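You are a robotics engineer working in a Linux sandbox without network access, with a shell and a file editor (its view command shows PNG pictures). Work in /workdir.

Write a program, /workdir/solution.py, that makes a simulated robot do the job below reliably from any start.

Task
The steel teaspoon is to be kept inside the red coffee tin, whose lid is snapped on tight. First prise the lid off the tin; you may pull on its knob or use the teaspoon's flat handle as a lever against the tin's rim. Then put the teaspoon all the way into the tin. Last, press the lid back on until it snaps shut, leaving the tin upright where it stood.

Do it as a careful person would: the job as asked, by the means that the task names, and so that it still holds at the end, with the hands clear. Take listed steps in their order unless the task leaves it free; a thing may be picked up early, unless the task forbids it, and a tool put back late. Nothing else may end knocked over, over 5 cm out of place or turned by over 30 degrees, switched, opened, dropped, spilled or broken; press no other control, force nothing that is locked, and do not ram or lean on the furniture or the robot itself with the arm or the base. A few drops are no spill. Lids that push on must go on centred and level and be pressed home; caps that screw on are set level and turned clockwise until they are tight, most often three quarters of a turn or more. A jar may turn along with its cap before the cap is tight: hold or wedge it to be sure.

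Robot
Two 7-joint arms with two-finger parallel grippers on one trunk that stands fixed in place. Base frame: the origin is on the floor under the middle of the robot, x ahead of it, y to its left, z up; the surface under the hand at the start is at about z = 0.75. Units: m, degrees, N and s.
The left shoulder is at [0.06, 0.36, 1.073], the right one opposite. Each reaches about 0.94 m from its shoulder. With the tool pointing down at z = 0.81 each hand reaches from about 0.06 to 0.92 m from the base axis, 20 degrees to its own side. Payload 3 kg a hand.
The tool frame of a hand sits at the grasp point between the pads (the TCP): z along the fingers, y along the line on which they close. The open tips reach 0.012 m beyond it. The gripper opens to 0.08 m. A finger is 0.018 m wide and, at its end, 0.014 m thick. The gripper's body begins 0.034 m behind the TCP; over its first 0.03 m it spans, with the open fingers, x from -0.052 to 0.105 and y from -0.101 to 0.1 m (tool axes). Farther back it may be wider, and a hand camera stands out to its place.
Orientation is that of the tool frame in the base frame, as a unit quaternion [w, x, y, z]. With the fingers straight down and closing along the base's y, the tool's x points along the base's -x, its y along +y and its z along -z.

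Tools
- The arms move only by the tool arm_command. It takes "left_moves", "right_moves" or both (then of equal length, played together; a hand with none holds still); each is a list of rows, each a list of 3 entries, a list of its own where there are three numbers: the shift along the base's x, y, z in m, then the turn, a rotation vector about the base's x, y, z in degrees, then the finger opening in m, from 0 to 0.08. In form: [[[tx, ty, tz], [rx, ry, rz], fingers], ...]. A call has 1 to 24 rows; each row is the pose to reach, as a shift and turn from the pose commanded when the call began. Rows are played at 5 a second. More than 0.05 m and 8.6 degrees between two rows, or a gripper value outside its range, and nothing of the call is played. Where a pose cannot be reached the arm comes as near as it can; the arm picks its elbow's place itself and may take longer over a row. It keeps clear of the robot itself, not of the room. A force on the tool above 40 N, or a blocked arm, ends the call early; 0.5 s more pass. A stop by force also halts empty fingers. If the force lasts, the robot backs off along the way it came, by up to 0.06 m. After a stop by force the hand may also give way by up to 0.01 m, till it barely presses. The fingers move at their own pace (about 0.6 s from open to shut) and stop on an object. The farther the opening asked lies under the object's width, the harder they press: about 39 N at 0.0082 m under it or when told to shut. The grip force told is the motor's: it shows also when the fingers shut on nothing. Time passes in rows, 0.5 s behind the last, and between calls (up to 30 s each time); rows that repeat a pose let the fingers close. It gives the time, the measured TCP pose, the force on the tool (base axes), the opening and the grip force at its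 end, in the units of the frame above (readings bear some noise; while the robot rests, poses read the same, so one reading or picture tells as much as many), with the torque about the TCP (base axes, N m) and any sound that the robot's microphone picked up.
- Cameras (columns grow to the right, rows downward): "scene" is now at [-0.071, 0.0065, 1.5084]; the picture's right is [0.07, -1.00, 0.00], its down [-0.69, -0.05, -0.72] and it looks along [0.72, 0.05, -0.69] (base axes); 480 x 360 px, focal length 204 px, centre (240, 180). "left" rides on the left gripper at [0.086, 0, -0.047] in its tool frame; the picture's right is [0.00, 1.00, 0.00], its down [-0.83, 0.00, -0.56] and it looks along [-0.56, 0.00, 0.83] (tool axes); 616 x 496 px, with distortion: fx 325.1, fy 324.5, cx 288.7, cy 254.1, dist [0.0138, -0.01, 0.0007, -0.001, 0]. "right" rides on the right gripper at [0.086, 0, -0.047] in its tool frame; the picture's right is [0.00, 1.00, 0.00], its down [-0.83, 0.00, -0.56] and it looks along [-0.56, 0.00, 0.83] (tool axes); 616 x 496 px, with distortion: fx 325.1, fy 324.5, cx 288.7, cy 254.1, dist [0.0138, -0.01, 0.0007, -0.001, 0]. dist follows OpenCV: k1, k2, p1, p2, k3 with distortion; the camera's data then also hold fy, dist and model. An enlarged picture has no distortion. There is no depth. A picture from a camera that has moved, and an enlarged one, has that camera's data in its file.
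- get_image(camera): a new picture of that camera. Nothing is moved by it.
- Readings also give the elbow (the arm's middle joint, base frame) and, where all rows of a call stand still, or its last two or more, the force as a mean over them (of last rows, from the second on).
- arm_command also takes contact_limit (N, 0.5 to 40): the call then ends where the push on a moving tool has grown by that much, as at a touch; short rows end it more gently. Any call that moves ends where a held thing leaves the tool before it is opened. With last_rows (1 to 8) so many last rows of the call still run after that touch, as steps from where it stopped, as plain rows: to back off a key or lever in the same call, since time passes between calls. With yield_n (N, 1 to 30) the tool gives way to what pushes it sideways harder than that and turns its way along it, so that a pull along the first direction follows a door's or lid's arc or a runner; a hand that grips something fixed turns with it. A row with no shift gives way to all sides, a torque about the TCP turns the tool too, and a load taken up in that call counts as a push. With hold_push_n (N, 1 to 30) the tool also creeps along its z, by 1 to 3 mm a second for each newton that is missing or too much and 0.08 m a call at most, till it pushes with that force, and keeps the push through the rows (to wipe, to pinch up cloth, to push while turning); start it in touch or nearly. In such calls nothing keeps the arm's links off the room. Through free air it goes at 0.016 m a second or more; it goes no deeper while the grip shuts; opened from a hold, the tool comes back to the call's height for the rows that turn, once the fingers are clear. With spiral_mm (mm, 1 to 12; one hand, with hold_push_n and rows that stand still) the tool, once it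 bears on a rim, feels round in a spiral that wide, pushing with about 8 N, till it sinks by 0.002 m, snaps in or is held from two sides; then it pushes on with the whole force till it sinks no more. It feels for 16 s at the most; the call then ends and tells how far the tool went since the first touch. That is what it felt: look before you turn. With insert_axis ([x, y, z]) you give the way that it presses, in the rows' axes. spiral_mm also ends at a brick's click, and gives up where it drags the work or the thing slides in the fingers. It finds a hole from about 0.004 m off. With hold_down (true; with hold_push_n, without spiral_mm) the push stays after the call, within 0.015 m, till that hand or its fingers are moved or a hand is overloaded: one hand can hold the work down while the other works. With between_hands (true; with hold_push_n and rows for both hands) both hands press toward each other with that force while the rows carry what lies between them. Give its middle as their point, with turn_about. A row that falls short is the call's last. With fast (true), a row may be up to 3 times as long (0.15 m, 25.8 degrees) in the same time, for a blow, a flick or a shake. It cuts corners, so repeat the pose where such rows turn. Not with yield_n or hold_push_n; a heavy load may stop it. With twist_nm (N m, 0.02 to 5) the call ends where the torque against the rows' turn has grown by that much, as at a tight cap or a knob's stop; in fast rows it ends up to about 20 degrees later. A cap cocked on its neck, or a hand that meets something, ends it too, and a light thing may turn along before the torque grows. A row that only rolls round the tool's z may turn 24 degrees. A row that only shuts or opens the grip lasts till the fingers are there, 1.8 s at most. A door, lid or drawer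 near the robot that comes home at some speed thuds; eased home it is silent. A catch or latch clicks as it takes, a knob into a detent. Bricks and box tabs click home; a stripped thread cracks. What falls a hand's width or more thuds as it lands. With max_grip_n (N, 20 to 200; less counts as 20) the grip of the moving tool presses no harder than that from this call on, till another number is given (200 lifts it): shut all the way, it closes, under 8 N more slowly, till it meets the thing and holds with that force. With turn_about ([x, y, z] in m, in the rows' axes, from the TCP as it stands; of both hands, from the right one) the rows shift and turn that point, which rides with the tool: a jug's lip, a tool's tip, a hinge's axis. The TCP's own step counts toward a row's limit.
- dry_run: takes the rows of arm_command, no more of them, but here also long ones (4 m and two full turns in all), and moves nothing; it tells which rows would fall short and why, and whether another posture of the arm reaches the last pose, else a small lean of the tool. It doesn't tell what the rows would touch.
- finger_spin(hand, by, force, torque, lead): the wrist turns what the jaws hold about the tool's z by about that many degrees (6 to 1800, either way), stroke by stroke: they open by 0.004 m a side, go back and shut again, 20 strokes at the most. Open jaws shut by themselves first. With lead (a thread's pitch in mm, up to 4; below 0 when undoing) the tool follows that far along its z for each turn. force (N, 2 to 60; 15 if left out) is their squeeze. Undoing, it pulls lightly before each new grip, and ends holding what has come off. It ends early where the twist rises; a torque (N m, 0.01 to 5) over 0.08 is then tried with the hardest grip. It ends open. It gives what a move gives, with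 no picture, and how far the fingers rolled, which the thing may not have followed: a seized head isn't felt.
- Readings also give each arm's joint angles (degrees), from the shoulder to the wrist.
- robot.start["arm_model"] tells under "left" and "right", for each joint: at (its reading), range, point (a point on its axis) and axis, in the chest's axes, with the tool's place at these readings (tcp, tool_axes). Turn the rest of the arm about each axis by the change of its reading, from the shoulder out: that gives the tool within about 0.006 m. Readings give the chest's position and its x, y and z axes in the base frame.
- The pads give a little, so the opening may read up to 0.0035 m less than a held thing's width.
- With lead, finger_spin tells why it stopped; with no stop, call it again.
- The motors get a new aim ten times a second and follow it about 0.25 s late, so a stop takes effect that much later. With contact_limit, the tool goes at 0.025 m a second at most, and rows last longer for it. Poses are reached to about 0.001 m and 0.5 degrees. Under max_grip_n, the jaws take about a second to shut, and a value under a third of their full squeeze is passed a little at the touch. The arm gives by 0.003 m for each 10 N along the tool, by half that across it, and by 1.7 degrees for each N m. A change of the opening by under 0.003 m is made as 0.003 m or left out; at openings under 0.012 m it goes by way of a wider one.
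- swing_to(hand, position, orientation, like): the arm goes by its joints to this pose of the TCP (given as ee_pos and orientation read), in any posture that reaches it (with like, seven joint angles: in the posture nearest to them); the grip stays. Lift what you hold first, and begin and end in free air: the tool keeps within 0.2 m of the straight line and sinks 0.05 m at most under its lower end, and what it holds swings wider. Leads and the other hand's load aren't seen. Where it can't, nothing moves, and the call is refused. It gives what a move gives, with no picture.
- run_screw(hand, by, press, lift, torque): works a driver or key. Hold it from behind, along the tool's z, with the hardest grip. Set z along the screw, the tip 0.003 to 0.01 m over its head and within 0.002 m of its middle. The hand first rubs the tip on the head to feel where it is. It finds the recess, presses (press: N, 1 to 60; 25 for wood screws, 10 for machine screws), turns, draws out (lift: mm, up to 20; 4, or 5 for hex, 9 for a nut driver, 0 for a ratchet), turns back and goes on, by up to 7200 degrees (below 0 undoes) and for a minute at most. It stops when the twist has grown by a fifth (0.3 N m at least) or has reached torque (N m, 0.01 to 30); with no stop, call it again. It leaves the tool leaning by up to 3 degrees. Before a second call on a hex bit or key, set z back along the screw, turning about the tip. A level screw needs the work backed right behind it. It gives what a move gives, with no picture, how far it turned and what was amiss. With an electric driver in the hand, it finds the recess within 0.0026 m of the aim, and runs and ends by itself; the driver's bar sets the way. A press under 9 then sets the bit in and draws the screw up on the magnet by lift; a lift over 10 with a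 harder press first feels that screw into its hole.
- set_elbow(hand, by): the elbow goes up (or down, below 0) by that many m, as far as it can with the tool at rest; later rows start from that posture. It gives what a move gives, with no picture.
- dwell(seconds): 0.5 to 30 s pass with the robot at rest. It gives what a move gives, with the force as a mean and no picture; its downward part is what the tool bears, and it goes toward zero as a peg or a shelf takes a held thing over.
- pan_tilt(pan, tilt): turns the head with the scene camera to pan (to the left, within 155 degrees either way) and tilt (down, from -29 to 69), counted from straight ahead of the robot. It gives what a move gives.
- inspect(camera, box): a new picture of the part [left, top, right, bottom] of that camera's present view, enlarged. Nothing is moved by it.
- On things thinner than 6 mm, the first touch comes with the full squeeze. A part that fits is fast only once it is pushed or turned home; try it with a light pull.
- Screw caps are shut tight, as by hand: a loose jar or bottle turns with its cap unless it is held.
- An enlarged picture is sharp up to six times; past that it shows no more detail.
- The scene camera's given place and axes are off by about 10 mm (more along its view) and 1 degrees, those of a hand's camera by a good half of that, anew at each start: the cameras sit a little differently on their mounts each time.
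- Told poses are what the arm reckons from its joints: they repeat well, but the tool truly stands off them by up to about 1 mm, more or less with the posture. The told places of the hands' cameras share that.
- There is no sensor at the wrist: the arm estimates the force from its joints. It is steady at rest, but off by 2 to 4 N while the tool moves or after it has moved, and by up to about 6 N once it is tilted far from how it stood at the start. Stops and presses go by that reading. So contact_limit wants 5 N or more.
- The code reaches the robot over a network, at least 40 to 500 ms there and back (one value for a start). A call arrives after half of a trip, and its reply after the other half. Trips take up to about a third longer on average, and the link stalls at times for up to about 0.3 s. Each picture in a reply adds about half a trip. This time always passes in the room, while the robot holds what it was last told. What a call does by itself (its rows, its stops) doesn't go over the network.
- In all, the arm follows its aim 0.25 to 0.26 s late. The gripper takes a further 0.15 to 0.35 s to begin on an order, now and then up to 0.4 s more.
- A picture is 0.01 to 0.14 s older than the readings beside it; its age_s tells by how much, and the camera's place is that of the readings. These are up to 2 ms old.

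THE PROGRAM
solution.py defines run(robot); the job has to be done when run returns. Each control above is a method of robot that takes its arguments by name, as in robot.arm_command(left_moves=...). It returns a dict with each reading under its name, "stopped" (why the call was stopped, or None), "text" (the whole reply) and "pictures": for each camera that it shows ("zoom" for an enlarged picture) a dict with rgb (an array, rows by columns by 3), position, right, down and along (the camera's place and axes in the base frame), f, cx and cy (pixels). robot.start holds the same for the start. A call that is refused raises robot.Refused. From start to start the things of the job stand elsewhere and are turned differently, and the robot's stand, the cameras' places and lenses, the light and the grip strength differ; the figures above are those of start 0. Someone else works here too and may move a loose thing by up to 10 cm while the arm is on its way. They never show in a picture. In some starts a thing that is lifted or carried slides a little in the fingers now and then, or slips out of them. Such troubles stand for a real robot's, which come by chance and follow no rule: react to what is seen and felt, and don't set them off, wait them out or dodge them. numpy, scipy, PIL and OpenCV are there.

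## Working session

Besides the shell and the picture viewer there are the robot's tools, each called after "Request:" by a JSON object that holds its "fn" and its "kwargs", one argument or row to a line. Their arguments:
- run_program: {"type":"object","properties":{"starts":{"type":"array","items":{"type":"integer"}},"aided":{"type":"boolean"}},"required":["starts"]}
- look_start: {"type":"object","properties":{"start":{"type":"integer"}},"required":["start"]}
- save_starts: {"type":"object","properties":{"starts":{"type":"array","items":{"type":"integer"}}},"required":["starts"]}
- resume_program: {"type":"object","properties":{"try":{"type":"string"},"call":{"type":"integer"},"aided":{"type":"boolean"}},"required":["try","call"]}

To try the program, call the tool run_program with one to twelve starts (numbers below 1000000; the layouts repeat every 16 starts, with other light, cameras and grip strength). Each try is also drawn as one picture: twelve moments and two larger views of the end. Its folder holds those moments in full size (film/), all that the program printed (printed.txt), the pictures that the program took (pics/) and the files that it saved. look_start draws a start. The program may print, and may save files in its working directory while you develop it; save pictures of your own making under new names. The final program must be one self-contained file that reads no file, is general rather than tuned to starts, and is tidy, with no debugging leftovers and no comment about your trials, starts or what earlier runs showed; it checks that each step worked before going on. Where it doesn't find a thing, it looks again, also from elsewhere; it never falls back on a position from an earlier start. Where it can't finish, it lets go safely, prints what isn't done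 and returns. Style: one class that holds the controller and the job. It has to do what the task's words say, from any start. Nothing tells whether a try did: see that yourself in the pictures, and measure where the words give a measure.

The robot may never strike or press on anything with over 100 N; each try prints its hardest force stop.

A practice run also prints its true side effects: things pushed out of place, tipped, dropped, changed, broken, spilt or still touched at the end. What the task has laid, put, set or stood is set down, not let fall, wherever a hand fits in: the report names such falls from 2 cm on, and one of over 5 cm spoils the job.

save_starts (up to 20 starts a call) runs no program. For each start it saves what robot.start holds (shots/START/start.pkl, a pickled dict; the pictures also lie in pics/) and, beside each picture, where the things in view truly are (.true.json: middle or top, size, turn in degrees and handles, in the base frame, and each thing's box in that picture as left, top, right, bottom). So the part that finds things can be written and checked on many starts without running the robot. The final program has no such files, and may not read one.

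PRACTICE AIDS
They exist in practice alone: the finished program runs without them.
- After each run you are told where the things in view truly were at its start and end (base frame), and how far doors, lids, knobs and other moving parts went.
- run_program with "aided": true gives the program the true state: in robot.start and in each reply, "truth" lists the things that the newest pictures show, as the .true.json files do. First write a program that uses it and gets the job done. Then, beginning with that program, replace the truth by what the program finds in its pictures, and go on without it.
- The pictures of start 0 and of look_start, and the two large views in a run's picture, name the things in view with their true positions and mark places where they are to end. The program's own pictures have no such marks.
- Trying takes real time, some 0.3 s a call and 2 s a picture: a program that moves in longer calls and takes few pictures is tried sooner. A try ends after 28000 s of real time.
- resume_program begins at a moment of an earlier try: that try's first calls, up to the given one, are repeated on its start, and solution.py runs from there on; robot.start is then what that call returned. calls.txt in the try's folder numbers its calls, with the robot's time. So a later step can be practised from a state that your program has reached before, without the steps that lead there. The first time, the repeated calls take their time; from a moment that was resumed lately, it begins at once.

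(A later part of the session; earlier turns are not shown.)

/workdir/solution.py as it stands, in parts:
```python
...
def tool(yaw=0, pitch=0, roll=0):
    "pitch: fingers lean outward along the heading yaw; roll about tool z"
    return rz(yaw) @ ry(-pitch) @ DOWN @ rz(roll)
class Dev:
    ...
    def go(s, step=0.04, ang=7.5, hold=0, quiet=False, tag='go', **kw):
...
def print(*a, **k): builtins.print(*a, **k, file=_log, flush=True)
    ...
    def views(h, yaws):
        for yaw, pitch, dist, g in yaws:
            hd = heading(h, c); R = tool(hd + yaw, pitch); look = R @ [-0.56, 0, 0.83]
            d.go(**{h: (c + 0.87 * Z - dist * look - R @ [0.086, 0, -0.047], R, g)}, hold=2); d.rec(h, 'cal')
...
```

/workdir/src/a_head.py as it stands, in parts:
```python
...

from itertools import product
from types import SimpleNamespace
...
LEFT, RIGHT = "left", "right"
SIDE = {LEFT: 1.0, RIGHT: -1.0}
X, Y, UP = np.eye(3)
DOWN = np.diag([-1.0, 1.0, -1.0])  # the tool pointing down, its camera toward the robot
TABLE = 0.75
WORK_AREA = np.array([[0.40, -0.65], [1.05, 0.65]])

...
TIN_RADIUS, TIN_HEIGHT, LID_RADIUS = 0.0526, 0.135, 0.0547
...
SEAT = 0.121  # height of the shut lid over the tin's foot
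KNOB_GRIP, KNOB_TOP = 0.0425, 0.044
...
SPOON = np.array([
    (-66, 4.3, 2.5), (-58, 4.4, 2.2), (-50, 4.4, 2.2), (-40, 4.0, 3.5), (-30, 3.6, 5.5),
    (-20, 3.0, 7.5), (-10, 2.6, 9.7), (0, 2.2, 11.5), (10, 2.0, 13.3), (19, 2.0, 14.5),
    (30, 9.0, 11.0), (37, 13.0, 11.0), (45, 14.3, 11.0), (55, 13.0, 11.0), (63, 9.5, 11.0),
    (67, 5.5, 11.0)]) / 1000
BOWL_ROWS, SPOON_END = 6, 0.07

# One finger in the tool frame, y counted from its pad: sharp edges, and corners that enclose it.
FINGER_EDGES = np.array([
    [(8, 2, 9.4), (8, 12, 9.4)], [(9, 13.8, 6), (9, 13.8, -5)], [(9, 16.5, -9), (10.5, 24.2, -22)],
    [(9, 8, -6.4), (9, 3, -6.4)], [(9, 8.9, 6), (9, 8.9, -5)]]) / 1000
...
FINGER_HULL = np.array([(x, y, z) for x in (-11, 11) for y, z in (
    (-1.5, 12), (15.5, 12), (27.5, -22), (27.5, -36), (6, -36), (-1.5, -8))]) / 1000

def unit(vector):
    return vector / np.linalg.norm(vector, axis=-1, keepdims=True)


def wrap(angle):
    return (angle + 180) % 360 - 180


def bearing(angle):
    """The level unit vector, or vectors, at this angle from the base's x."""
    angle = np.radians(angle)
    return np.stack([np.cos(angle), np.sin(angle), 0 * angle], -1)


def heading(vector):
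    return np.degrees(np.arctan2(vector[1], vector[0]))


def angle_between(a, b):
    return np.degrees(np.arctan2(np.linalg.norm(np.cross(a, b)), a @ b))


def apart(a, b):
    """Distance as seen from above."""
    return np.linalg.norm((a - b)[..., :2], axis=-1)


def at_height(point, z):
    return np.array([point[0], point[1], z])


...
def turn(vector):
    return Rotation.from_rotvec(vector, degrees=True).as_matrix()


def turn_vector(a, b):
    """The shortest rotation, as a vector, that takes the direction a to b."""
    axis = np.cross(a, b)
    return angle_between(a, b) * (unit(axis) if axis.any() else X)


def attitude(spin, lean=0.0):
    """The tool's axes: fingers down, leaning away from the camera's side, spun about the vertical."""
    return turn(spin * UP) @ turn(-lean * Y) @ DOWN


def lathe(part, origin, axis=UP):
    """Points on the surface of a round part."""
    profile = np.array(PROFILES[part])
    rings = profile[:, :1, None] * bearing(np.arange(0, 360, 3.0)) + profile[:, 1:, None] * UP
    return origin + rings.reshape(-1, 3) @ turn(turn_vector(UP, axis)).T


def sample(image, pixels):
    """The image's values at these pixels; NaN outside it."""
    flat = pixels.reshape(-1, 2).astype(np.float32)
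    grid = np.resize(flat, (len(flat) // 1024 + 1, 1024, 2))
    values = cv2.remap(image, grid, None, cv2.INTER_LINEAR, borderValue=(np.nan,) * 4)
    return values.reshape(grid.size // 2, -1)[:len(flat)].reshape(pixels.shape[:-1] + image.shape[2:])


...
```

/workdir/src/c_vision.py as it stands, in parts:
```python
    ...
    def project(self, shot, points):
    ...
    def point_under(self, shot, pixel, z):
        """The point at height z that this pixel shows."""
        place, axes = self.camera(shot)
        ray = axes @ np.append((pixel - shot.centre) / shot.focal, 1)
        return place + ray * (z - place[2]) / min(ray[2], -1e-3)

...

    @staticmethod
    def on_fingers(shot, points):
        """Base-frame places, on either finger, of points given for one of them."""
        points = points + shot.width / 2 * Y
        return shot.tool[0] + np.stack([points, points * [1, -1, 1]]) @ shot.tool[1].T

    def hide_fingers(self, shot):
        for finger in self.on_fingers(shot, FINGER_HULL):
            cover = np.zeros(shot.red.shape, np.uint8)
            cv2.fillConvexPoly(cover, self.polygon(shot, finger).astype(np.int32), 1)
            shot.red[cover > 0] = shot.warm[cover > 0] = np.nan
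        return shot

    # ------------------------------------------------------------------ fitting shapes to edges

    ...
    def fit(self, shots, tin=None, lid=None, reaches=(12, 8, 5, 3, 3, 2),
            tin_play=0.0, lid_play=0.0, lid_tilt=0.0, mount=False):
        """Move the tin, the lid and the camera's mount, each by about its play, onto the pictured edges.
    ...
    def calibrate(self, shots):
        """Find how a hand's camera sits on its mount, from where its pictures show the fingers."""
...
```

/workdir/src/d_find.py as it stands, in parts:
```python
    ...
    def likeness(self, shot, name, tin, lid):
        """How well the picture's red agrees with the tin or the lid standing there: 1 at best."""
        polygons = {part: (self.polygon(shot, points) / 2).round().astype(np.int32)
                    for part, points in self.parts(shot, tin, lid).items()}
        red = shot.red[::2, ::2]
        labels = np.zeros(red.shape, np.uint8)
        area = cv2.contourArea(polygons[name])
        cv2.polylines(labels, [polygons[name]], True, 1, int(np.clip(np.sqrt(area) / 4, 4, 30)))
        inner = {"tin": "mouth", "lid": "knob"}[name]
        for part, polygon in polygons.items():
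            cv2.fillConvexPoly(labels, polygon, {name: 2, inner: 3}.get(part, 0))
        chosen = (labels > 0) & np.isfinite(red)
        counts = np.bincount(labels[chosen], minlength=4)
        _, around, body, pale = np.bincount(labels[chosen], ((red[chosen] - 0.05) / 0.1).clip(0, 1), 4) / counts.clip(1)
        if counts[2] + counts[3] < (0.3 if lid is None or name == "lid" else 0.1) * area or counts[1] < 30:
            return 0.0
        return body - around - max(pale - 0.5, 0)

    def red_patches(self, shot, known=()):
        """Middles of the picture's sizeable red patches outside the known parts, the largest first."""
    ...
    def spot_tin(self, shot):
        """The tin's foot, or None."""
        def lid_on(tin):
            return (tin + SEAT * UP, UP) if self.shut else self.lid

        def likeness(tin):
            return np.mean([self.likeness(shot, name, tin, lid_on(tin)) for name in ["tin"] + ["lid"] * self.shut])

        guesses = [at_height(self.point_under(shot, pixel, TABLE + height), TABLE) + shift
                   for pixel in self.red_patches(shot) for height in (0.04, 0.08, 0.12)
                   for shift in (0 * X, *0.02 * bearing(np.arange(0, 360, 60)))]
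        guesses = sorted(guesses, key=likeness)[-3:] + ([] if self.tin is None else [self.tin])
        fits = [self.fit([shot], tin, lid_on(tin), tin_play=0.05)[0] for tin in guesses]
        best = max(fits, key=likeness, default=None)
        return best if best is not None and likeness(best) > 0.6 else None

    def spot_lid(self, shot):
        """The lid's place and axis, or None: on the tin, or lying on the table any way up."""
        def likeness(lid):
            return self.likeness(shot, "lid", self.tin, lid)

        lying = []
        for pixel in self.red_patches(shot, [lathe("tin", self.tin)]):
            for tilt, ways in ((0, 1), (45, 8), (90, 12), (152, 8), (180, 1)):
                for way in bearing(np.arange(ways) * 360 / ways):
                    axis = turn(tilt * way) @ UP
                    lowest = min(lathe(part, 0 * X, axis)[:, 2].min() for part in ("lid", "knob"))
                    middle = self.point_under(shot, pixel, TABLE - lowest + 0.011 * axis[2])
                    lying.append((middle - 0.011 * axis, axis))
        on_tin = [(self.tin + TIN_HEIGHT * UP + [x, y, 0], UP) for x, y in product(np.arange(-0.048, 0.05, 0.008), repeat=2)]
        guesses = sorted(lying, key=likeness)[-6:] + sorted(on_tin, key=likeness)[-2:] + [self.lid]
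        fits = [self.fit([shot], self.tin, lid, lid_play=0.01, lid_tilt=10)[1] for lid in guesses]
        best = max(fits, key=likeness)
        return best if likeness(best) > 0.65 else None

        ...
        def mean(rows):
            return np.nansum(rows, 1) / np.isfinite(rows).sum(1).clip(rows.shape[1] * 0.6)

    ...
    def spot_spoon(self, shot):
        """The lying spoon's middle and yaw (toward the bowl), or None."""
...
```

```bash
cd /workdir && python3 - <<'E'
p='src/a_head.py'; s=open(p).read()
s=s.replace('''WORK_AREA =''','''CRUISE = TABLE + 0.23  # the TCP crosses over the tin at this height
WORK_AREA =''')
s=s.replace('''

def unit(''','''
# The hand's body as boxes in the tool frame (gripper, camera, wrist), and the camera's place.
HAND_BOXES = [((-32, -104, -100), (32, 104, -34)), ((-52, -28, -80), (105, 28, -34)), ((-65, -65, -200), (65, 65, -100))]
HAND = np.array([point for low, high in HAND_BOXES for point in product(
    *(np.linspace(a, b, (b - a) // 22 + 2) for a, b in zip(low, high)))]) / 1000
FINGERTIP = np.array([(x, y, z) for x, z in ((-9, 9.5), (0, 12), (9, 9.5)) for y in (0, 14)]) / 1000
CAMERA = np.array([0.086, 0.0, -0.047])


def unit(''',1)
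s=s.replace('''def sample(image''','''def on_fingers(points, opening):
    """Tool-frame places, on either finger, of points given for one of them."""
    points = points + opening / 2 * Y
    return np.stack([points, points * [1, -1, 1]])


def lid_points(lid):
    return np.vstack([lathe("lid", *lid), lathe("knob", *lid)])


def spoon_points(spoon):
    middle, yaw = spoon
    return middle + np.vstack([SPOON[:, :1] * bearing(yaw) + SPOON[:, 2:] * UP, 0.048 * bearing(yaw)])


def sample(image''')
open(p,'w').write(s)
p='src/c_vision.py'; s=open(p).read()
a=s.index('    @staticmethod\n    def on_fingers'); b=s.index('    def hide_fingers')
s=s[:a]+'''    @staticmethod
    def fingers(shot, points):
        return shot.tool[0] + on_fingers(points, shot.width) @ shot.tool[1].T

'''+s[b:]
s=s.replace('self.on_fingers(','self.fingers(')
a=s.index('    def hide_fingers'); b=s.index('    # ------------------------------------------------------------------ fitting')
s=s[:a]+'''    def survey(self, shot):
        """Blank out the fingers, and remember where the picture shows bare table."""
        for finger in self.fingers(shot, FINGER_HULL):
            cover = np.zeros(shot.red.shape, np.uint8)
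            cv2.fillConvexPoly(cover, self.polygon(shot, finger).astype(np.int32), 1)
            shot.red[cover > 0] = shot.warm[cover > 0] = np.nan
        bare = ((abs(shot.red) < 0.06) & (abs(shot.warm - 1) < 0.28) & (shot.light > 0.45)).astype(np.uint8)
        bare = cv2.erode(cv2.morphologyEx(bare, cv2.MORPH_CLOSE, np.ones((7, 7))), np.ones((5, 5)))
        self.views.append(SimpleNamespace(**{**vars(shot), "red": None, "warm": None, "light": None, "bare": bare}))
        return shot

    def photograph(self, hand):
        return self.develop(hand, self.call("get_image", camera=hand)["pictures"][hand])

    def look(self, hand):
        return self.survey(self.photograph(hand))

    def unseen(self, points):
        """Those of the points through which no picture has shown bare table."""
        for view in self.views:
            if len(points):
                points = points[sample(view.bare, self.project(view, points)) == 0]
        return points

'''+s[b:]
open(p,'w').write(s)

p='src/d_find.py'; s=open(p).read()
s=s.replace('''        inner = {"tin": "mouth", "lid": "knob"}[name]
        for part, polygon in polygons.items():
            cv2.fillConvexPoly(labels, polygon, {name: 2, inner: 3}.get(part, 0))
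''','''        for part, polygon in polygons.items():
            cv2.fillConvexPoly(labels, polygon, 2 if part == name else 3 * ((name, part) == ("lid", "knob")))
''')
s=s.replace('''_, around, body, pale =''','''_, around, body, knob =''').replace("max(pale - 0.5, 0)","max(knob - 0.5, 0)")
s=s.replace('''if counts[2] + counts[3] < (0.3 if lid is None or name == "lid" else 0.1) * area or''','''if counts[2] < {"tin": 0.04, "lid": 0.4}[name] * area or''')
a=s.index('        guesses = [at_height(self.point_under'); b=s.index('    def spot_lid')
s=s[:a]+'''        def fitted(tin):
            return self.fit([shot], tin, lid_on(tin), tin_play=0.05)[0]

        if self.tin is not None and likeness(tin := fitted(self.tin)) > 0.8:
            return tin
        known = [] if self.shut else [lid_points(self.lid)]
        guesses = [at_height(self.point_under(shot, pixel, TABLE + height), TABLE) + shift
                   for pixel in self.red_patches(shot, known) for height in (0.04, 0.08, 0.12)
                   for shift in (0 * X, *0.02 * bearing(np.arange(0, 360, 60)))]
        guesses = sorted(guesses, key=likeness)[-3:] + [self.tin] * (self.tin is not None)
        best = max(map(fitted, guesses), key=likeness, default=None)
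        self.note("tin", best, best is not None and likeness(best))
        return best if best is not None and likeness(best) > 0.65 else None

'''+s[b:]
s=s.replace('''        lying = []
''','''        def fitted(lid):
            return self.fit([shot], self.tin, lid, lid_play=0.01, lid_tilt=10)[1]

        lying = []
''')
s=s.replace('''                    lowest = min(lathe(part, 0 * X, axis)[:, 2].min() for part in ("lid", "knob"))
''','''                    lowest = lid_points((0 * X, axis))[:, 2].min()
''')
s=s.replace('''        fits = [self.fit([shot], self.tin, lid, lid_play=0.01, lid_tilt=10)[1] for lid in guesses]
        best = max(fits, key=likeness)
''','''        best = max(map(fitted, guesses), key=likeness)
        self.note("lid", best, likeness(best))
''')
s+='''    def spoon_shows_in_tin(self, shot):
        """Whether a dark shape lies on the tin's light bottom."""
        spots = np.array(list(product(np.arange(-0.044, 0.045, 0.001), np.arange(-0.044, 0.045, 0.001), [0.002])))
        light = sample(shot.light, self.project(shot, self.tin + spots[apart(spots, 0) < 0.044]))
        self.note("in tin", np.mean(light < 0.55 * np.nanmedian(light)), np.nanmedian(light))
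        return np.mean(light < 0.55 * np.nanmedian(light)) > 0.04

'''
open(p,'w').write(s)
E
cat > src/b_move.py <<'E'
class TinJob:
    def __init__(self, robot):
        self.robot = robot
        self.reading = robot.start
        self.opening = {hand: self.width(hand) for hand in SIDE}  # as last asked for
        self.load = dict.fromkeys(SIDE)  # what each hand holds, in its tool frame
        self.mount = {hand: np.zeros(6) for hand in SIDE}
        self.table_colour = {}
        self.views = []
        self.tin = None  # the middle of its foot
        self.lid = None  # the middle of its skirt's edge, and the direction of its knob
        self.spoon = None  # its middle on the table, and the yaw toward its bowl
        self.shut = True
        self.spoon_lifted = False

    def note(self, *words):
        pass

    # ------------------------------------------------------------------ moving

    def call(self, tool, **arguments):
        try:
            reply = getattr(self.robot, tool)(**arguments)
        except self.robot.Refused as refusal:
            raise RuntimeError(f"{tool} was refused: {refusal}") from None
        if "left_ee_pos" in reply:
            self.reading = reply
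        for sound in re.findall(r"\b(pop|snap)\b", " ".join(re.findall(r"heard:.*", reply["text"]))):
            self.shut = sound == "snap"
        return reply

    def pose(self, hand):
        w, x, y, z = self.reading[hand + "_orientation"]
        return np.array(self.reading[hand + "_ee_pos"]), Rotation.from_quat([x, y, z, w]).as_matrix()

    def width(self, hand):
        return self.reading[hand + "_grip_width"]

    @staticmethod
    def outward(hand, place):
        return heading(place - SHOULDER[hand])

    def posture(self, hand, place, axes):
        """Split an orientation into a lean (a rotation vector) and a spin within the wrist's range."""
        lean = turn_vector(-UP, axes[:, 2])
        middle = self.outward(hand, place) - 45 * SIDE[hand]
        return lean, middle + wrap(heading(-turn(-lean) @ axes[:, 0]) - middle)

    def reaches(self, hand, place, axes):
        fingers = axes[:, 2]
        wrist = place - 0.207 * fingers - SHOULDER[hand]
        wrist -= 0.088 * unit(wrist - (wrist @ fingers) * fingers)
        spin = self.posture(hand, place, axes)[1] - self.outward(hand, place) + 45 * SIDE[hand]
        return np.linalg.norm(wrist) < 0.705 and abs(spin) < 160

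    def lean_to_reach(self, hand, place):
        """The least outward lean with which the hand gets to this place, and over it."""
        for lean in range(0, 41, 2):
            axes = attitude(self.outward(hand, place), lean)
            if self.reaches(hand, place, axes) and self.reaches(hand, at_height(place, CRUISE), axes):
                return lean
        raise RuntimeError(f"the {hand} hand does not reach that far")

    def move(self, hand, place=None, axes=None, opening=None, step=0.04, touch=None):
        """Go to a pose in a straight line. With touch (N), stop on contact and tell whether there was one."""
        here, turned = self.pose(hand)
        place, axes = here if place is None else place, turned if axes is None else axes
        if opening is not None:
            self.opening[hand] = opening
        (lean, spin), (end_lean, end_spin) = self.posture(hand, here, turned), self.posture(hand, place, axes)
        sweep = np.linalg.norm(end_lean - lean) + abs(end_spin - spin)
        count = int(max(np.linalg.norm(place - here) / step, sweep / 8)) + 1
        path = [(here + t * (place - here), turn(lean + t * (end_lean - lean)) @ attitude(spin + t * (end_spin - spin)))
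                for t in np.linspace(0, 1, count + 1)]
        for first in range(0, count, 20):
            start, start_axes = path[first]
            rows = [[(p - start).tolist(), Rotation.from_matrix(a @ start_axes.T).as_rotvec(degrees=True).tolist(),
                     self.opening[hand]] for p, a in path[first + 1:first + 21]]
            limit = {"contact_limit": touch} if touch else {}
            stopped = self.call("arm_command", **{hand + "_moves": rows}, **limit)["stopped"]
            self.check_load(hand, stopped)
            if stopped and touch:
                return True
            if stopped:
                raise RuntimeError(f"the {hand} arm was stopped")
        reached, turned = self.pose(hand)
        if np.linalg.norm(reached - place) > 0.012 or angle_between(turned[:, 2], axes[:, 2]) > 5:
            raise RuntimeError(f"the {hand} hand fell short of its pose")
        return False

    def check_load(self, hand, stopped):
        load = self.load[hand]
        if load and (self.width(hand) < 0.0006 or "left the tool" in (stopped or "")):
            self.load[hand] = None
            raise RuntimeError(f"the {load.name} slipped out of the {hand} hand")

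    def travel(self, hand, place, axes, opening=None, height=CRUISE):
        """Go to a pose by way of a height that clears the things on the table."""
        other = OTHER[hand]
        if not self.load[other]:
            self.rest(other)
        here = self.pose(hand)[0]
        if here[2] < height - 0.005:
            self.move(hand, at_height(here, height), step=0.03)
        self.move(hand, at_height(place, max(height, place[2])), axes, opening)
        if place[2] < height:
            self.move(hand, place, axes, step=0.03)

    def rest(self, hand):
        """Take an empty hand up and out of the way."""
        here, home = self.pose(hand)[0], SHOULDER[hand] + [0.42, 0, 0.05]
        if np.linalg.norm(here - home) > 0.02:
            if here[2] < CRUISE - 0.005:
                self.move(hand, at_height(here, CRUISE), step=0.03)
            self.move(hand, home, DOWN, 0.04)

    def set_fingers(self, hand, opening):
        self.opening[hand] = opening
        self.call("arm_command", **{hand + "_moves": [[[0, 0, 0], [0, 0, 0], opening]] * 5})

    def grip(self, hand, name, least, most):
        """Shut the fingers, and make sure by their opening that they hold the thing."""
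        before = self.opening[hand]
        self.set_fingers(hand, 0.0)
        if not least < self.width(hand) < most:
            self.set_fingers(hand, before)
            raise RuntimeError(f"the {hand} hand did not get the {name}")
        self.load[hand] = SimpleNamespace(name=name)

    def release(self, hand, opening):
        self.load[hand] = None
        self.set_fingers(hand, opening)

    # ------------------------------------------------------------------ free space

    def fits(self, hand, place, axes, opening, target=None):
        """Whether the hand reaches this pose and is clear there of all but its target."""
        if not (self.reaches(hand, place, axes) and self.reaches(hand, at_height(place, CRUISE), axes)):
            return False
        body = place + HAND @ axes.T
        points = np.vstack([body, place + on_fingers(FINGER_HULL, opening).reshape(-1, 3) @ axes.T])
        for thing, centre, radius, top in self.obstacles():
            if thing != target and np.any((apart(points, centre) < radius + 0.008) & (points[:, 2] < top + 0.006)):
                return False
        return body[:, 2].min() > TABLE + 0.008 and len(self.unseen(body[body[:, 2] < TABLE + 0.11])) < 2

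    def obstacles(self):
        """The job's things that stand or lie about, as upright cylinders."""
        held = [load.name for load in self.load.values() if load]
        yield "tin", self.tin, TIN_RADIUS, TABLE + TIN_HEIGHT
        if "lid" not in held:
            yield "lid", self.lid[0] + 0.01 * self.lid[1], LID_RADIUS + 0.003, lid_points(self.lid)[:, 2].max()

    def free_spots(self, near, radius):
        """Yield places with bare table this far around them, the nearest first."""
        spots = np.array(list(product(np.arange(0.5, 0.9, 0.02), np.arange(-0.4, 0.41, 0.02), [TABLE])))
        disc = np.vstack([share * radius * bearing(np.arange(0, 360, 15)) for share in (0.1, 0.4, 0.7, 1)])
        taken = [(centre, size) for _, centre, size, _ in self.obstacles()]
        if self.spoon is not None:
            taken.append((self.spoon[0], SPOON_END + 0.03))
        for spot in spots[np.argsort(apart(spots, near))]:
            if all(apart(spot, centre) > radius + size for centre, size in taken) and len(self.unseen(spot + disc)) < 2:
                yield spot

E
cat > src/e_job.py <<'E'
    # ------------------------------------------------------------------ searching

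    def search(self, name, spot, first, hands):
        """Look for a thing where it last was, then all over the table with either hand."""
        lookouts = [(hands[0], first)] * (first is not None)
        lookouts += [(hand, np.array([x, SIDE[hand] * y, TABLE])) for y in (0.07, 0.35) for hand in hands for x in (0.8, 0.5)]
        for hand, target in lookouts:
            spin = self.outward(hand, target)
            distance = np.clip(apart(target, SHOULDER[hand]) - 0.06, 0.38, 0.68)
            self.travel(hand, at_height(SHOULDER[hand] + distance * bearing(spin), TABLE + 0.34), attitude(spin), 0.06)
            found = spot(self.look(hand))
            if found is not None:
                return found
        found = None if self.tin is None else spot(self.look_down_on_tin())
        if found is None:
            raise RuntimeError(f"the {name} is nowhere to be seen")
        return found

    def look_down_on_tin(self):
        """A picture from straight above the tin, the camera turned to the far side."""
        axes = attitude(self.outward(RIGHT, self.tin) + 180, -32)
        place = self.tin + 0.32 * UP - axes @ CAMERA
        while not self.reaches(RIGHT, place, axes):
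            place -= 0.01 * unit(place - SHOULDER[RIGHT])
        self.travel(RIGHT, place, axes, 0.06, height=CRUISE + 0.02)
        return self.look(RIGHT)

    def find_tin(self):
        self.place_tin(self.search("tin", self.spot_tin, self.tin, (RIGHT, LEFT)))

    def place_tin(self, tin):
        self.tin = tin
        if self.shut:
            self.lid = tin + SEAT * UP, UP

    def find_lid(self):
        if not self.shut:
            self.lid = self.search("lid", self.spot_lid, self.lid[0], (RIGHT, LEFT))

    def check_tin(self, shot):
        """Bring the tin's place up to date; returns how far that moved it."""
        tin = self.spot_tin(shot)
        if tin is None:
            raise RuntimeError("the tin is not where it was")
        shift = apart(tin, self.tin)
        self.place_tin(tin)
        return shift

    def check_lid(self, shot):
        if self.shut:
            self.check_tin(shot)
        elif (lid := self.spot_lid(shot)) is not None:
            self.lid = lid
        else:
            raise RuntimeError("the lid is not where it was")

    def check_spoon(self, shot):
        spoon = self.spot_spoon(shot)
        if spoon is None:
            raise RuntimeError("the spoon is not where it was")
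        self.spoon = spoon

    # ------------------------------------------------------------------ picking up and setting down

    def approach(self, name, grasps, check):
        """Bring open fingers round a thing, looking again over it and at it, in case it has moved.

        grasps() yields (hand, place, axes, opening, way in), the best first. Returns the hand.
        """
        for _ in range(6):
            grasp = next((grasp for grasp in grasps() if self.fits(*grasp[:4], target=name)), None)
            if grasp is None:
                raise RuntimeError(f"no hand gets at the {name}")
            hand, place, axes, opening, way = grasp
            self.travel(hand, place - 0.075 * way, axes, opening)
            anchor = self.anchor(name)
            check(self.look(hand))
            shift = self.anchor(name) - anchor
            if np.abs(shift).max() > 0.012:
                continue
            place = place + shift[0]
            self.move(hand, place - 0.03 * way, axes, step=0.015)
            touched = self.move(hand, place, axes, step=0.005, touch=7)
            anchor = self.anchor(name)
            check(self.look(hand))
            if np.abs(self.anchor(name) - anchor).max() < 0.006 and np.linalg.norm(self.pose(hand)[0] - place) < 0.004:
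                return hand
            self.note("again", touched, self.anchor(name) - anchor)
            self.move(hand, place - 0.075 * way, axes, step=0.02)
        raise RuntimeError(f"the hand did not get round the {name}")

    def anchor(self, name):
        """Two points that tell how a thing lies; it is gripped at or near the first."""
        if name == "spoon":
            return self.spoon[0] + np.outer([0, 0.05], bearing(self.spoon[1]))
        return self.lid[0] + np.outer([KNOB_GRIP if self.lid[1][2] > -0.3 else 0, 0.01], self.lid[1])

    def carry(self, hand, points, level=UP):
        """Record, in the tool frame, the held thing's surface and the direction that is up when it lies."""
        place, axes = self.pose(hand)
        self.load[hand].points, self.load[hand].level = (points - place) @ axes, level @ axes

    def set_down(self, hand, near, radius=0.11):
        """Lower the held thing onto a free part of the table until it touches, and let go."""
        load = self.load[hand]
        here, axes = self.pose(hand)
        axes = turn(turn_vector(axes @ load.level, UP)) @ axes
        depth = -(np.vstack([load.points, on_fingers(FINGERTIP, self.width(hand)).reshape(-1, 3)]) @ axes.T)[:, 2].min()
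        centre = at_height(axes @ load.points.mean(0), 0)
        opening = self.width(hand) + 0.02
        for spot, spin in product(islice(self.free_spots(near, radius), 60), sorted(range(-150, 181, 30), key=abs)):
            place, turned = spot - turn(spin * UP) @ centre + depth * UP, turn(spin * UP) @ axes
            if self.fits(hand, place, turned, opening):
                break
        else:
            raise RuntimeError(f"there is no room for the {load.name}")
        self.travel(hand, place + 0.012 * UP, turned, height=TABLE + TIN_HEIGHT + depth + 0.025)
        self.move(hand, place - 0.01 * UP, turned, step=0.002, touch=6)
        self.release(hand, opening)
        self.move(hand, place + 0.07 * UP, turned, step=0.02)
        if load.name == "lid":
            self.lid = spot, UP
        else:
            self.spoon = spot, 0.0

    # ------------------------------------------------------------------ the lid

    def knob_grasps(self):
        origin, axis = self.lid
        axis = UP if axis[2] > 0.995 else axis
        place = origin + KNOB_GRIP * axis
        least = self.lean_to_reach(RIGHT, self.tin + (SEAT + KNOB_GRIP) * UP)
        options = []
        for hand, spin, lean in product((RIGHT, LEFT), range(-165, 181, 15), {least, 0, 10, 20, 30, 40}):
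            axes = turn(turn_vector(UP, axis)) @ attitude(self.outward(hand, place) + spin, lean)
            slant = angle_between(axes[:, 2], -UP)
            if slant < 56:
                cost = slant + abs(spin) / 10 + 100 * (lean < least) + 200 * (hand == LEFT)
                options.append((cost, hand, place, axes, 0.05, -axis if axis[2] > 0.7 else axes[:, 2]))
        return [option[1:] for option in sorted(options, key=lambda option: option[0])]

    def rim_grasps(self):
        origin, axis = self.lid
        options = []
        for hand, spin in product((RIGHT, LEFT), range(-165, 181, 15)):
            axes = turn(turn_vector(-UP, axis)) @ attitude(self.outward(hand, origin) + spin)
            for side in (1, -1):
                place = origin + 0.001 * axis + side * (LID_RADIUS - 0.001) * axes[:, 1]
                cost = abs(spin) / 10 + 200 * (hand == LEFT) - 500 * (place[2] - origin[2])
                options.append((cost, hand, place, axes, 0.024, axis))
        return [option[1:] for option in sorted(options, key=lambda option: option[0])]

    def hold_lid(self, hand):
        place, axes = self.pose(hand)
        self.load[hand].lid = (self.lid[0] - place) @ axes, self.lid[1] @ axes
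        self.carry(hand, lid_points(self.lid), self.lid[1])

    def follow_lid(self, hand):
        """Move the lid's pose along with the hand that holds it."""
        (place, axes), (origin, axis) = self.pose(hand), self.load[hand].lid
        self.lid = place + axes @ origin, axes @ axis

    def check_held_lid(self, hand):
        """Measure how the lid sits in the fingers. Returns the picture."""
        self.follow_lid(hand)
        shot = self.look(hand)
        self.lid = self.fit([shot], self.tin, self.lid, (30, 20, 12, 8, 5, 3, 3, 2), lid_play=0.003, lid_tilt=5)[1]
        self.hold_lid(hand)
        return shot

    def take_lid(self):
        """Pick the lid up by its knob, off the tin or off the table. Returns the hand that has it."""
        if self.lid[1][2] < -0.3:
            return self.turn_lid_over()
        hand = self.approach("lid", self.knob_grasps, self.check_lid)
        was_shut = self.shut
        self.grip(hand, "lid", 0.014, 0.026)
        self.hold_lid(hand)
        place = self.pose(hand)[0]
        self.move(hand, place + 0.035 * UP, step=0.007)
        self.shut = False
        shot = self.check_held_lid(hand)
        if was_shut and (self.likeness(shot, "tin", self.tin + 0.035 * UP, self.lid)
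                         > self.likeness(shot, "tin", self.tin, self.lid)):
            self.move(hand, place - 0.003 * UP, step=0.003, touch=7)
            self.release(hand, 0.05)
            self.shut = True
            raise RuntimeError("the tin came up with its lid")
        return hand

    def turn_lid_over(self):
        """Pinch a lid that lies on its back by the rim, and pass its knob to the other hand."""
        giver = self.approach("lid", self.rim_grasps, self.check_lid)
        taker = OTHER[giver]
        self.grip(giver, "lid", 0.0006, 0.01)
        self.hold_lid(giver)
        raise RuntimeError("todo")

    def seat_lid(self):
        """Centre the lid that the right hand holds over the tin, level it and press it down."""
        def pose_over_tin(height):
            origin, axis = self.load[RIGHT].lid
            axes = self.pose(RIGHT)[1]
            axes = turn(turn_vector(axes @ axis, UP)) @ axes
            axes = turn((self.outward(RIGHT, self.tin) - self.posture(RIGHT, self.tin, axes)[1]) * UP) @ axes
            return self.tin + height * UP - axes @ origin, axes

        if not self.reaches(RIGHT, *pose_over_tin(TIN_HEIGHT + 0.025)):
            raise RuntimeError("the lid has to be gripped anew to reach the tin")
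        self.travel(RIGHT, *pose_over_tin(TIN_HEIGHT + 0.025), height=CRUISE - 0.025)
        for _ in range(8):
            self.check_tin(self.check_held_lid(RIGHT))
            self.note("seat", (self.lid[0] - self.tin) * 1000, np.degrees(self.lid[1]))
            if apart(self.lid[0], self.tin) > 0.003 or angle_between(self.lid[1], UP) > 2 or self.lid[0][2] > TABLE + TIN_HEIGHT + 0.016:
                self.move(RIGHT, *pose_over_tin(TIN_HEIGHT + 0.012), step=0.01)
                continue
            self.move(RIGHT, *pose_over_tin(TIN_HEIGHT + 0.005), step=0.005)
            self.move(RIGHT, *pose_over_tin(SEAT - 0.008), step=0.003, touch=12)
            self.follow_lid(RIGHT)
            self.note("pressed", (self.lid[0] - self.tin) * 1000, self.shut)
            if self.shut or self.lid[0][2] < TABLE + SEAT + 0.004:
                self.release(RIGHT, 0.05)
                return
            self.move(RIGHT, self.pose(RIGHT)[0] + 0.014 * UP, step=0.005)
        raise RuntimeError("the lid does not go on")

    def press_lid(self, force):
        """Press on the knob with the shut fingertips."""
        knob = self.tin + (SEAT + KNOB_TOP) * UP
        axes = attitude(self.outward(RIGHT, knob), self.lean_to_reach(RIGHT, knob))
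        place = knob - 0.012 * axes[:, 2]
        self.move(RIGHT, self.pose(RIGHT)[0] + 0.035 * UP, step=0.015)
        self.move(RIGHT, place + 0.012 * UP, axes, step=0.015)
        self.set_fingers(RIGHT, 0.0)
        self.move(RIGHT, place - 0.014 * UP, axes, step=0.003, touch=force)
        self.note("press", (self.pose(RIGHT)[0] - place) * 1000, self.shut)
        self.move(RIGHT, place + 0.02 * UP, axes, step=0.01)

    # ------------------------------------------------------------------ the spoon

    def spoon_grasps(self):
        """First the grasps from which the left hand can pass the spoon on, then any that moves it."""
        middle, yaw = self.spoon
        options = []
        for hand, flip, along, skew in product((LEFT, RIGHT), (0, 180), (0, -0.03, -0.055), (0, 7, -7, 14, -14, 21, -21, 30, -30)):
            sideways = bearing(self.outward(hand, middle) - 90)
            leans = [size * sideways for size in (0, 7, 14, 21)] + [size * bearing(yaw + 90) for size in (20, -20, 40, -40)]
            for lean in leans:
                axes = turn(lean) @ attitude(yaw + 180 + flip + skew)
                opening = 0.03 if abs(axes[2, 1]) < 0.1 else 0.02
                tips = on_fingers(FINGERTIP, opening).reshape(-1, 3) @ axes.T
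                place = at_height(middle + along * bearing(yaw) - 0.005 * axes[:, 2], TABLE + 0.0012 - tips[:, 2].min())
                slant = np.linalg.norm(lean)
                detour = hand == RIGHT or flip or along or slant > 15
                cost = abs(skew) + 1.5 * slant - 200 * along + 200 * bool(detour)
                options.append((cost, hand, place, axes, opening, -UP))
        return [option[1:] for option in sorted(options, key=lambda option: option[0])]

    def take_spoon(self):
        """Pick the spoon up with the left hand, first laying it elsewhere if it lies awkwardly."""
        for _ in range(3):
            first = None if self.spoon is None else self.spoon[0]
            self.spoon = self.search("spoon", self.spot_spoon, first, (LEFT, RIGHT))
            hand = self.approach("spoon", self.spoon_grasps, self.check_spoon)
            self.grip(hand, "spoon", 0.0006, 0.012)
            self.spoon_lifted = True
            place, axes = self.pose(hand)
            middle, bowl = (self.spoon[0] - place) @ axes * [1, 0, 1], unit(bearing(self.spoon[1]) @ axes * [1, 0, 1])
            self.carry(hand, spoon_points((at_height(place + axes @ middle, TABLE), heading(axes @ bowl))))
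            self.spoon = None
            self.move(hand, place + 0.05 * UP, step=0.015)
            if hand == LEFT and bowl[0] > 0.95 and middle @ bowl < 0.015:
                return middle, bowl
            self.set_down(hand, SPOON_SPOT, 0.13)
        raise RuntimeError("the spoon cannot be gripped well")

    def pass_spoon(self, middle, bowl):
        """Give the spoon's handle to the right hand. Its middle and bowl are given in the left tool's frame."""
        face = np.cross(Y, bowl)
        handle, ahead = middle - (SPOON_END - HANDLE_GRIP) * bowl + 0.003 * face, unit(bowl + 0.1 * face)
        giver = attitude(-90, 45 - np.degrees(np.arcsin(bowl[2])))
        taker = np.column_stack([-X, np.cross(giver @ ahead, -X), giver @ ahead])
        here = self.pose(LEFT)[0]
        for spot, height in product(islice(self.free_spots(SPOON_SPOT, 0.1), 60), (0.1, 0.13, 0.22)):
            place = spot + height * UP
            grasp = place + giver @ handle
            if self.fits(LEFT, place, giver, 0.04) and all(self.fits(RIGHT, grasp - back * taker[:, 2], taker, 0.05) for back in (0, 0.06)):
                break
        else:
            raise RuntimeError("there is no room to pass the spoon")
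        self.note("pass", place)
        self.travel(LEFT, place, giver)
        self.spoon = spot, 90.0
        grasp = self.pose(LEFT)[0] + self.pose(LEFT)[1] @ handle
        self.travel(RIGHT, grasp - 0.06 * taker[:, 2], taker, 0.05)
        self.move(RIGHT, grasp, taker, step=0.015)
        try:
            self.grip(RIGHT, "spoon", 0.0006, 0.012)
        except RuntimeError:
            self.move(RIGHT, grasp - 0.06 * taker[:, 2], step=0.02)
            raise
        self.carry(RIGHT, grasp + np.outer([0, SPOON_REACH], taker[:, 2]))
        self.release(LEFT, 0.04)
        self.move(LEFT, place - 0.08 * giver[:, 2] + 0.02 * Y, step=0.02)
        self.rest(LEFT)

    def lower_spoon(self):
        """Lower the spoon into the tin, bowl first and leaning, and let go once it stands on the bottom."""
        spin = self.outward(RIGHT, self.tin)
        axes = attitude(spin, 20)

        def tip_at(height, ahead=0.0):
            return self.tin + height * UP + ahead * bearing(spin) - SPOON_REACH * axes[:, 2]

        for _ in range(4):
            self.travel(RIGHT, tip_at(TIN_HEIGHT + 0.035), axes, height=tip_at(TIN_HEIGHT + 0.035)[2])
            if self.check_tin(self.look(RIGHT)) > 0.012:
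                continue
            self.spoon = self.tin, spin
            if not self.move(RIGHT, tip_at(TIN_HEIGHT - 0.02), axes, step=0.01, touch=7):
                self.move(RIGHT, tip_at(0.02, 0.027), axes, step=0.01, touch=7)
            if self.pose(RIGHT)[0][2] < tip_at(0.025)[2]:
                self.move(RIGHT, tip_at(-0.004, 0.027), axes, step=0.002, touch=5)
                self.note("let go", self.pose(RIGHT)[0] - tip_at(0, 0.027))
                self.release(RIGHT, 0.014)
                return
        raise RuntimeError("the spoon does not go into the tin")

    # ------------------------------------------------------------------ the job

    def prepare(self):
        for hand in SIDE:
            self.first_shots = getattr(self, "first_shots", {})
            self.first_shots[hand] = self.develop(hand, self.robot.start["pictures"][hand])
        for hand, first in self.first_shots.items():
            self.rest(hand)
            shots = [first, self.photograph(hand)]
            self.calibrate(shots)
            for shot in shots:
                self.survey(shot)
            if hand == LEFT:
                self.spoon = self.spot_spoon(first)

    def open_tin(self):
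        self.find_tin()
        self.find_lid()
        crowded = self.spoon is not None and apart(self.lid[0], self.spoon[0]) < 0.15
        if crowded or apart(self.lid[0], self.tin) < 0.08:
            hand = self.take_lid()
            self.set_down(hand, self.lid_spot(hand))
            self.check_lid(self.look(hand))

    def lid_spot(self, hand):
        return self.tin + [-0.12, -0.2, 0] if hand == RIGHT else SPOON_SPOT - 0.15 * Y

    def stow_spoon(self):
        if self.spoon_lifted and self.spoon_shows_in_tin(self.look_down_on_tin()):
            return
        self.pass_spoon(*self.take_spoon())
        self.lower_spoon()
        if not self.spoon_shows_in_tin(self.look_down_on_tin()):
            raise RuntimeError("the spoon does not show in the tin")
        self.spoon = None

    def close_tin(self):
        self.find_tin()
        if not self.shut:
            self.find_lid()
            if self.take_lid() == LEFT:
                self.set_down(LEFT, self.lid_spot(LEFT))
                self.take_lid()
            self.seat_lid()
            self.press_lid(15)
            if not self.shut:
                self.press_lid(28)
            if not self.shut:
                raise RuntimeError("the lid did not snap shut")
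            self.find_tin()

    def withdraw(self):
        """Set down whatever is held, and take both hands out of the way."""
        for hand in sorted(SIDE, key=lambda hand: self.load[hand] is not None):
            for _ in range(3):
                try:
                    if self.load[hand]:
                        lid = self.load[hand].name == "lid"
                        self.set_down(hand, self.lid_spot(hand) if lid else SPOON_SPOT)
                    self.rest(hand)
                    break
                except RuntimeError as trouble:
                    print(f"While withdrawing: {trouble}.")

    def persist(self, step, tries=8):
        """Do a step, beginning it again after each mishap. Returns whether it got done."""
        for _ in range(tries):
            try:
                step()
                return True
            except RuntimeError as trouble:
                print(f"Mishap: {trouble}.")
                self.withdraw()
        return False

    def run(self):
        steps = [(self.prepare, "looking round"), (self.open_tin, "taking the lid off"),
                 (self.stow_spoon, "putting the spoon in"), (self.close_tin, "pressing the lid shut")]
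        while steps and self.persist(steps[0][0]):
            steps.pop(0)
        self.withdraw()
        print("Not done: " + ", ".join(name for _, name in steps) + "." if steps else "The spoon is in the shut tin.")


def run(robot):
    TinJob(robot).run()
E
python3 - <<'E'
p='/workdir/src/a_head.py'; s=open(p).read()
s=s.replace("from itertools import product","import re\nfrom itertools import islice, product")
s=s.replace('X, Y, UP =','OTHER = {LEFT: RIGHT, RIGHT: LEFT}\nSHOULDER = {hand: np.array([0.06, 0.36 * side, 1.073]) for hand, side in SIDE.items()}\nX, Y, UP =')
s=s.replace("BOWL_ROWS, SPOON_END = 6, 0.07\n","BOWL_ROWS, SPOON_END = 6, 0.07\nHANDLE_GRIP = 0.011  # the right hand takes the spoon this far from the handle's end\nSPOON_REACH = 2 * SPOON_END - HANDLE_GRIP\nSPOON_SPOT = np.array([0.58, 0.1, TABLE])  # both hands work easily around here\n")
open(p,'w').write(s)
E
cat > dev/wrap.py <<'E'


# ---- development wrapper
import builtins, pickle, traceback, time as _time
np.set_printoptions(precision=4, suppress=True, linewidth=170)
_log = open('log.txt', 'w')
def _say(*a): builtins.print(*a, file=_log, flush=True)
class Dev(TinJob):
    def __init__(s, robot):
        super().__init__(robot); s.truth = {}; s.n = 0; s.calls = 0; s.depth = 0; s.take(robot.start)
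    def take(s, rep):
        t = rep.get('truth')
        if t:
            if isinstance(t, dict): t = t.get('things', t)
            if isinstance(t, dict): t = [o for v in t.values() for o in (v['things'] if isinstance(v, dict) else v)]
            for o in t: s.truth[o['name']] = o
    def note(s, *w): _say('   ' * s.depth + '  .', *[np.round(x, 4) if isinstance(x, (float, np.floating)) else x for x in w])
    def call(s, tool, **kw):
        rep = super().call(tool, **kw); s.take(rep); s.calls += 1
        extra = [l for l in rep['text'].split('\n') if l.startswith(('heard', 'stopped')) and 'None' not in l or 'out of reach' in l]
        if extra: s.note(f'#{s.calls}', ' | '.join(extra)[:150])
        return rep
    def develop(s, hand, pic):
        sh = super().develop(hand, pic); s.n += 1
        cv2.imwrite(f's{s.n:03d}.png', pic['rgb'][..., ::-1])
        pickle.dump(dict(cam=hand, pic={k: v for k, v in pic.items() if k != 'rgb'}, read={k: v for k, v in s.reading.items() if k not in ('pictures', 'arm_model')}, truth=dict(s.truth),
                         state={k: getattr(s, k) for k in ('mount', 'table_colour', 'tin', 'lid', 'spoon', 'shut')}), open(f's{s.n:03d}.pkl', 'wb'))
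        T = ' '.join(f"{n[-3:]}{o['centre']}/{o['yaw']:.0f}/{o['tilt']}" for n, o in s.truth.items() if n in ('red coffee tin', 'coffee tin lid', 'teaspoon'))
        s.note(f'shot {s.n} {hand} #{s.calls}', s.pose(hand)[0], T)
        return sh
def _trace(name):
    def f(s, *a, **k):
        _say('   ' * s.depth + f"{name} t={s.reading['clock']:.0f} #{s.calls}", *[x for x in a if isinstance(x, (str, float, int))]); s.depth += 1
        try: return getattr(TinJob, name)(s, *a, **k)
        except RuntimeError as e:
            if not getattr(e, 'told', 0): e.told = 1; s.note('!!!', e, *[(h, s.pose(h)[0], s.width(h)) for h in SIDE])
            raise
        finally:
            s.depth -= 1
            if name == 'grip': s.note('width', s.width(a[0]))
    setattr(Dev, name, f)
for _n in 'prepare open_tin stow_spoon close_tin withdraw search approach set_down take_lid turn_lid_over seat_lid press_lid take_spoon pass_spoon lower_spoon grip'.split(): _trace(_n)
def run(robot):
    job = Dev(robot); t = _time.process_time()
    try: job.run()
    except Exception: builtins.print(traceback.format_exc()); _say(traceback.format_exc())
    builtins.print(f"t={job.reading['clock']:.0f} calls={job.calls} shots={job.n} cpu={_time.process_time() - t:.0f}")
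E
cat > mk.sh <<'E'
#!/bin/sh
cd /workdir; cat src/*.py > solution.py; for n in "$@"; do cat dev/$n.py >> solution.py; done; python3 -m py_compile solution.py && wc -l solution.py
E
./mk.sh wrap
```

```text
1084 solution.py
```

Request:
{"fn": "run_program", "kwargs": {
  "starts": [7],
  "aided": true
}}

```text
start 7: the program ran to its end; ended at 143 s after 87 calls; force stops 0; side effects: none; picture: runs/011_start7/film.png
truly, at the start (base frame, m): red coffee tin middle [0.674, -0.112, 0.817], turned -147.0 degrees; teaspoon middle [0.652, 0.106, 0.757], turned 109.0 degrees; coffee tin lid middle [0.674, -0.112, 0.893], turned -147.0 degrees
truly, at the end (base frame, m): red coffee tin middle [0.674, -0.112, 0.817], turned -147.0 degrees; teaspoon middle [0.665, -0.115, 0.814], turned 31.0 degrees; coffee tin lid middle [0.674, -0.112, 0.892], turned -129.0 degrees
truly, parts that move: gas knob turns from 0 (shut) to 120 (open) degrees: 0 at the start, 0 to 0 on the way, 0 at the end; igniter button slides from 0 (shut) to 4 (open) mm: -0 at the start, -0 to -0 on the way, -0 at the end
The spoon is in the shut tin.
t=143 calls=87 shots=23 cpu=6
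```

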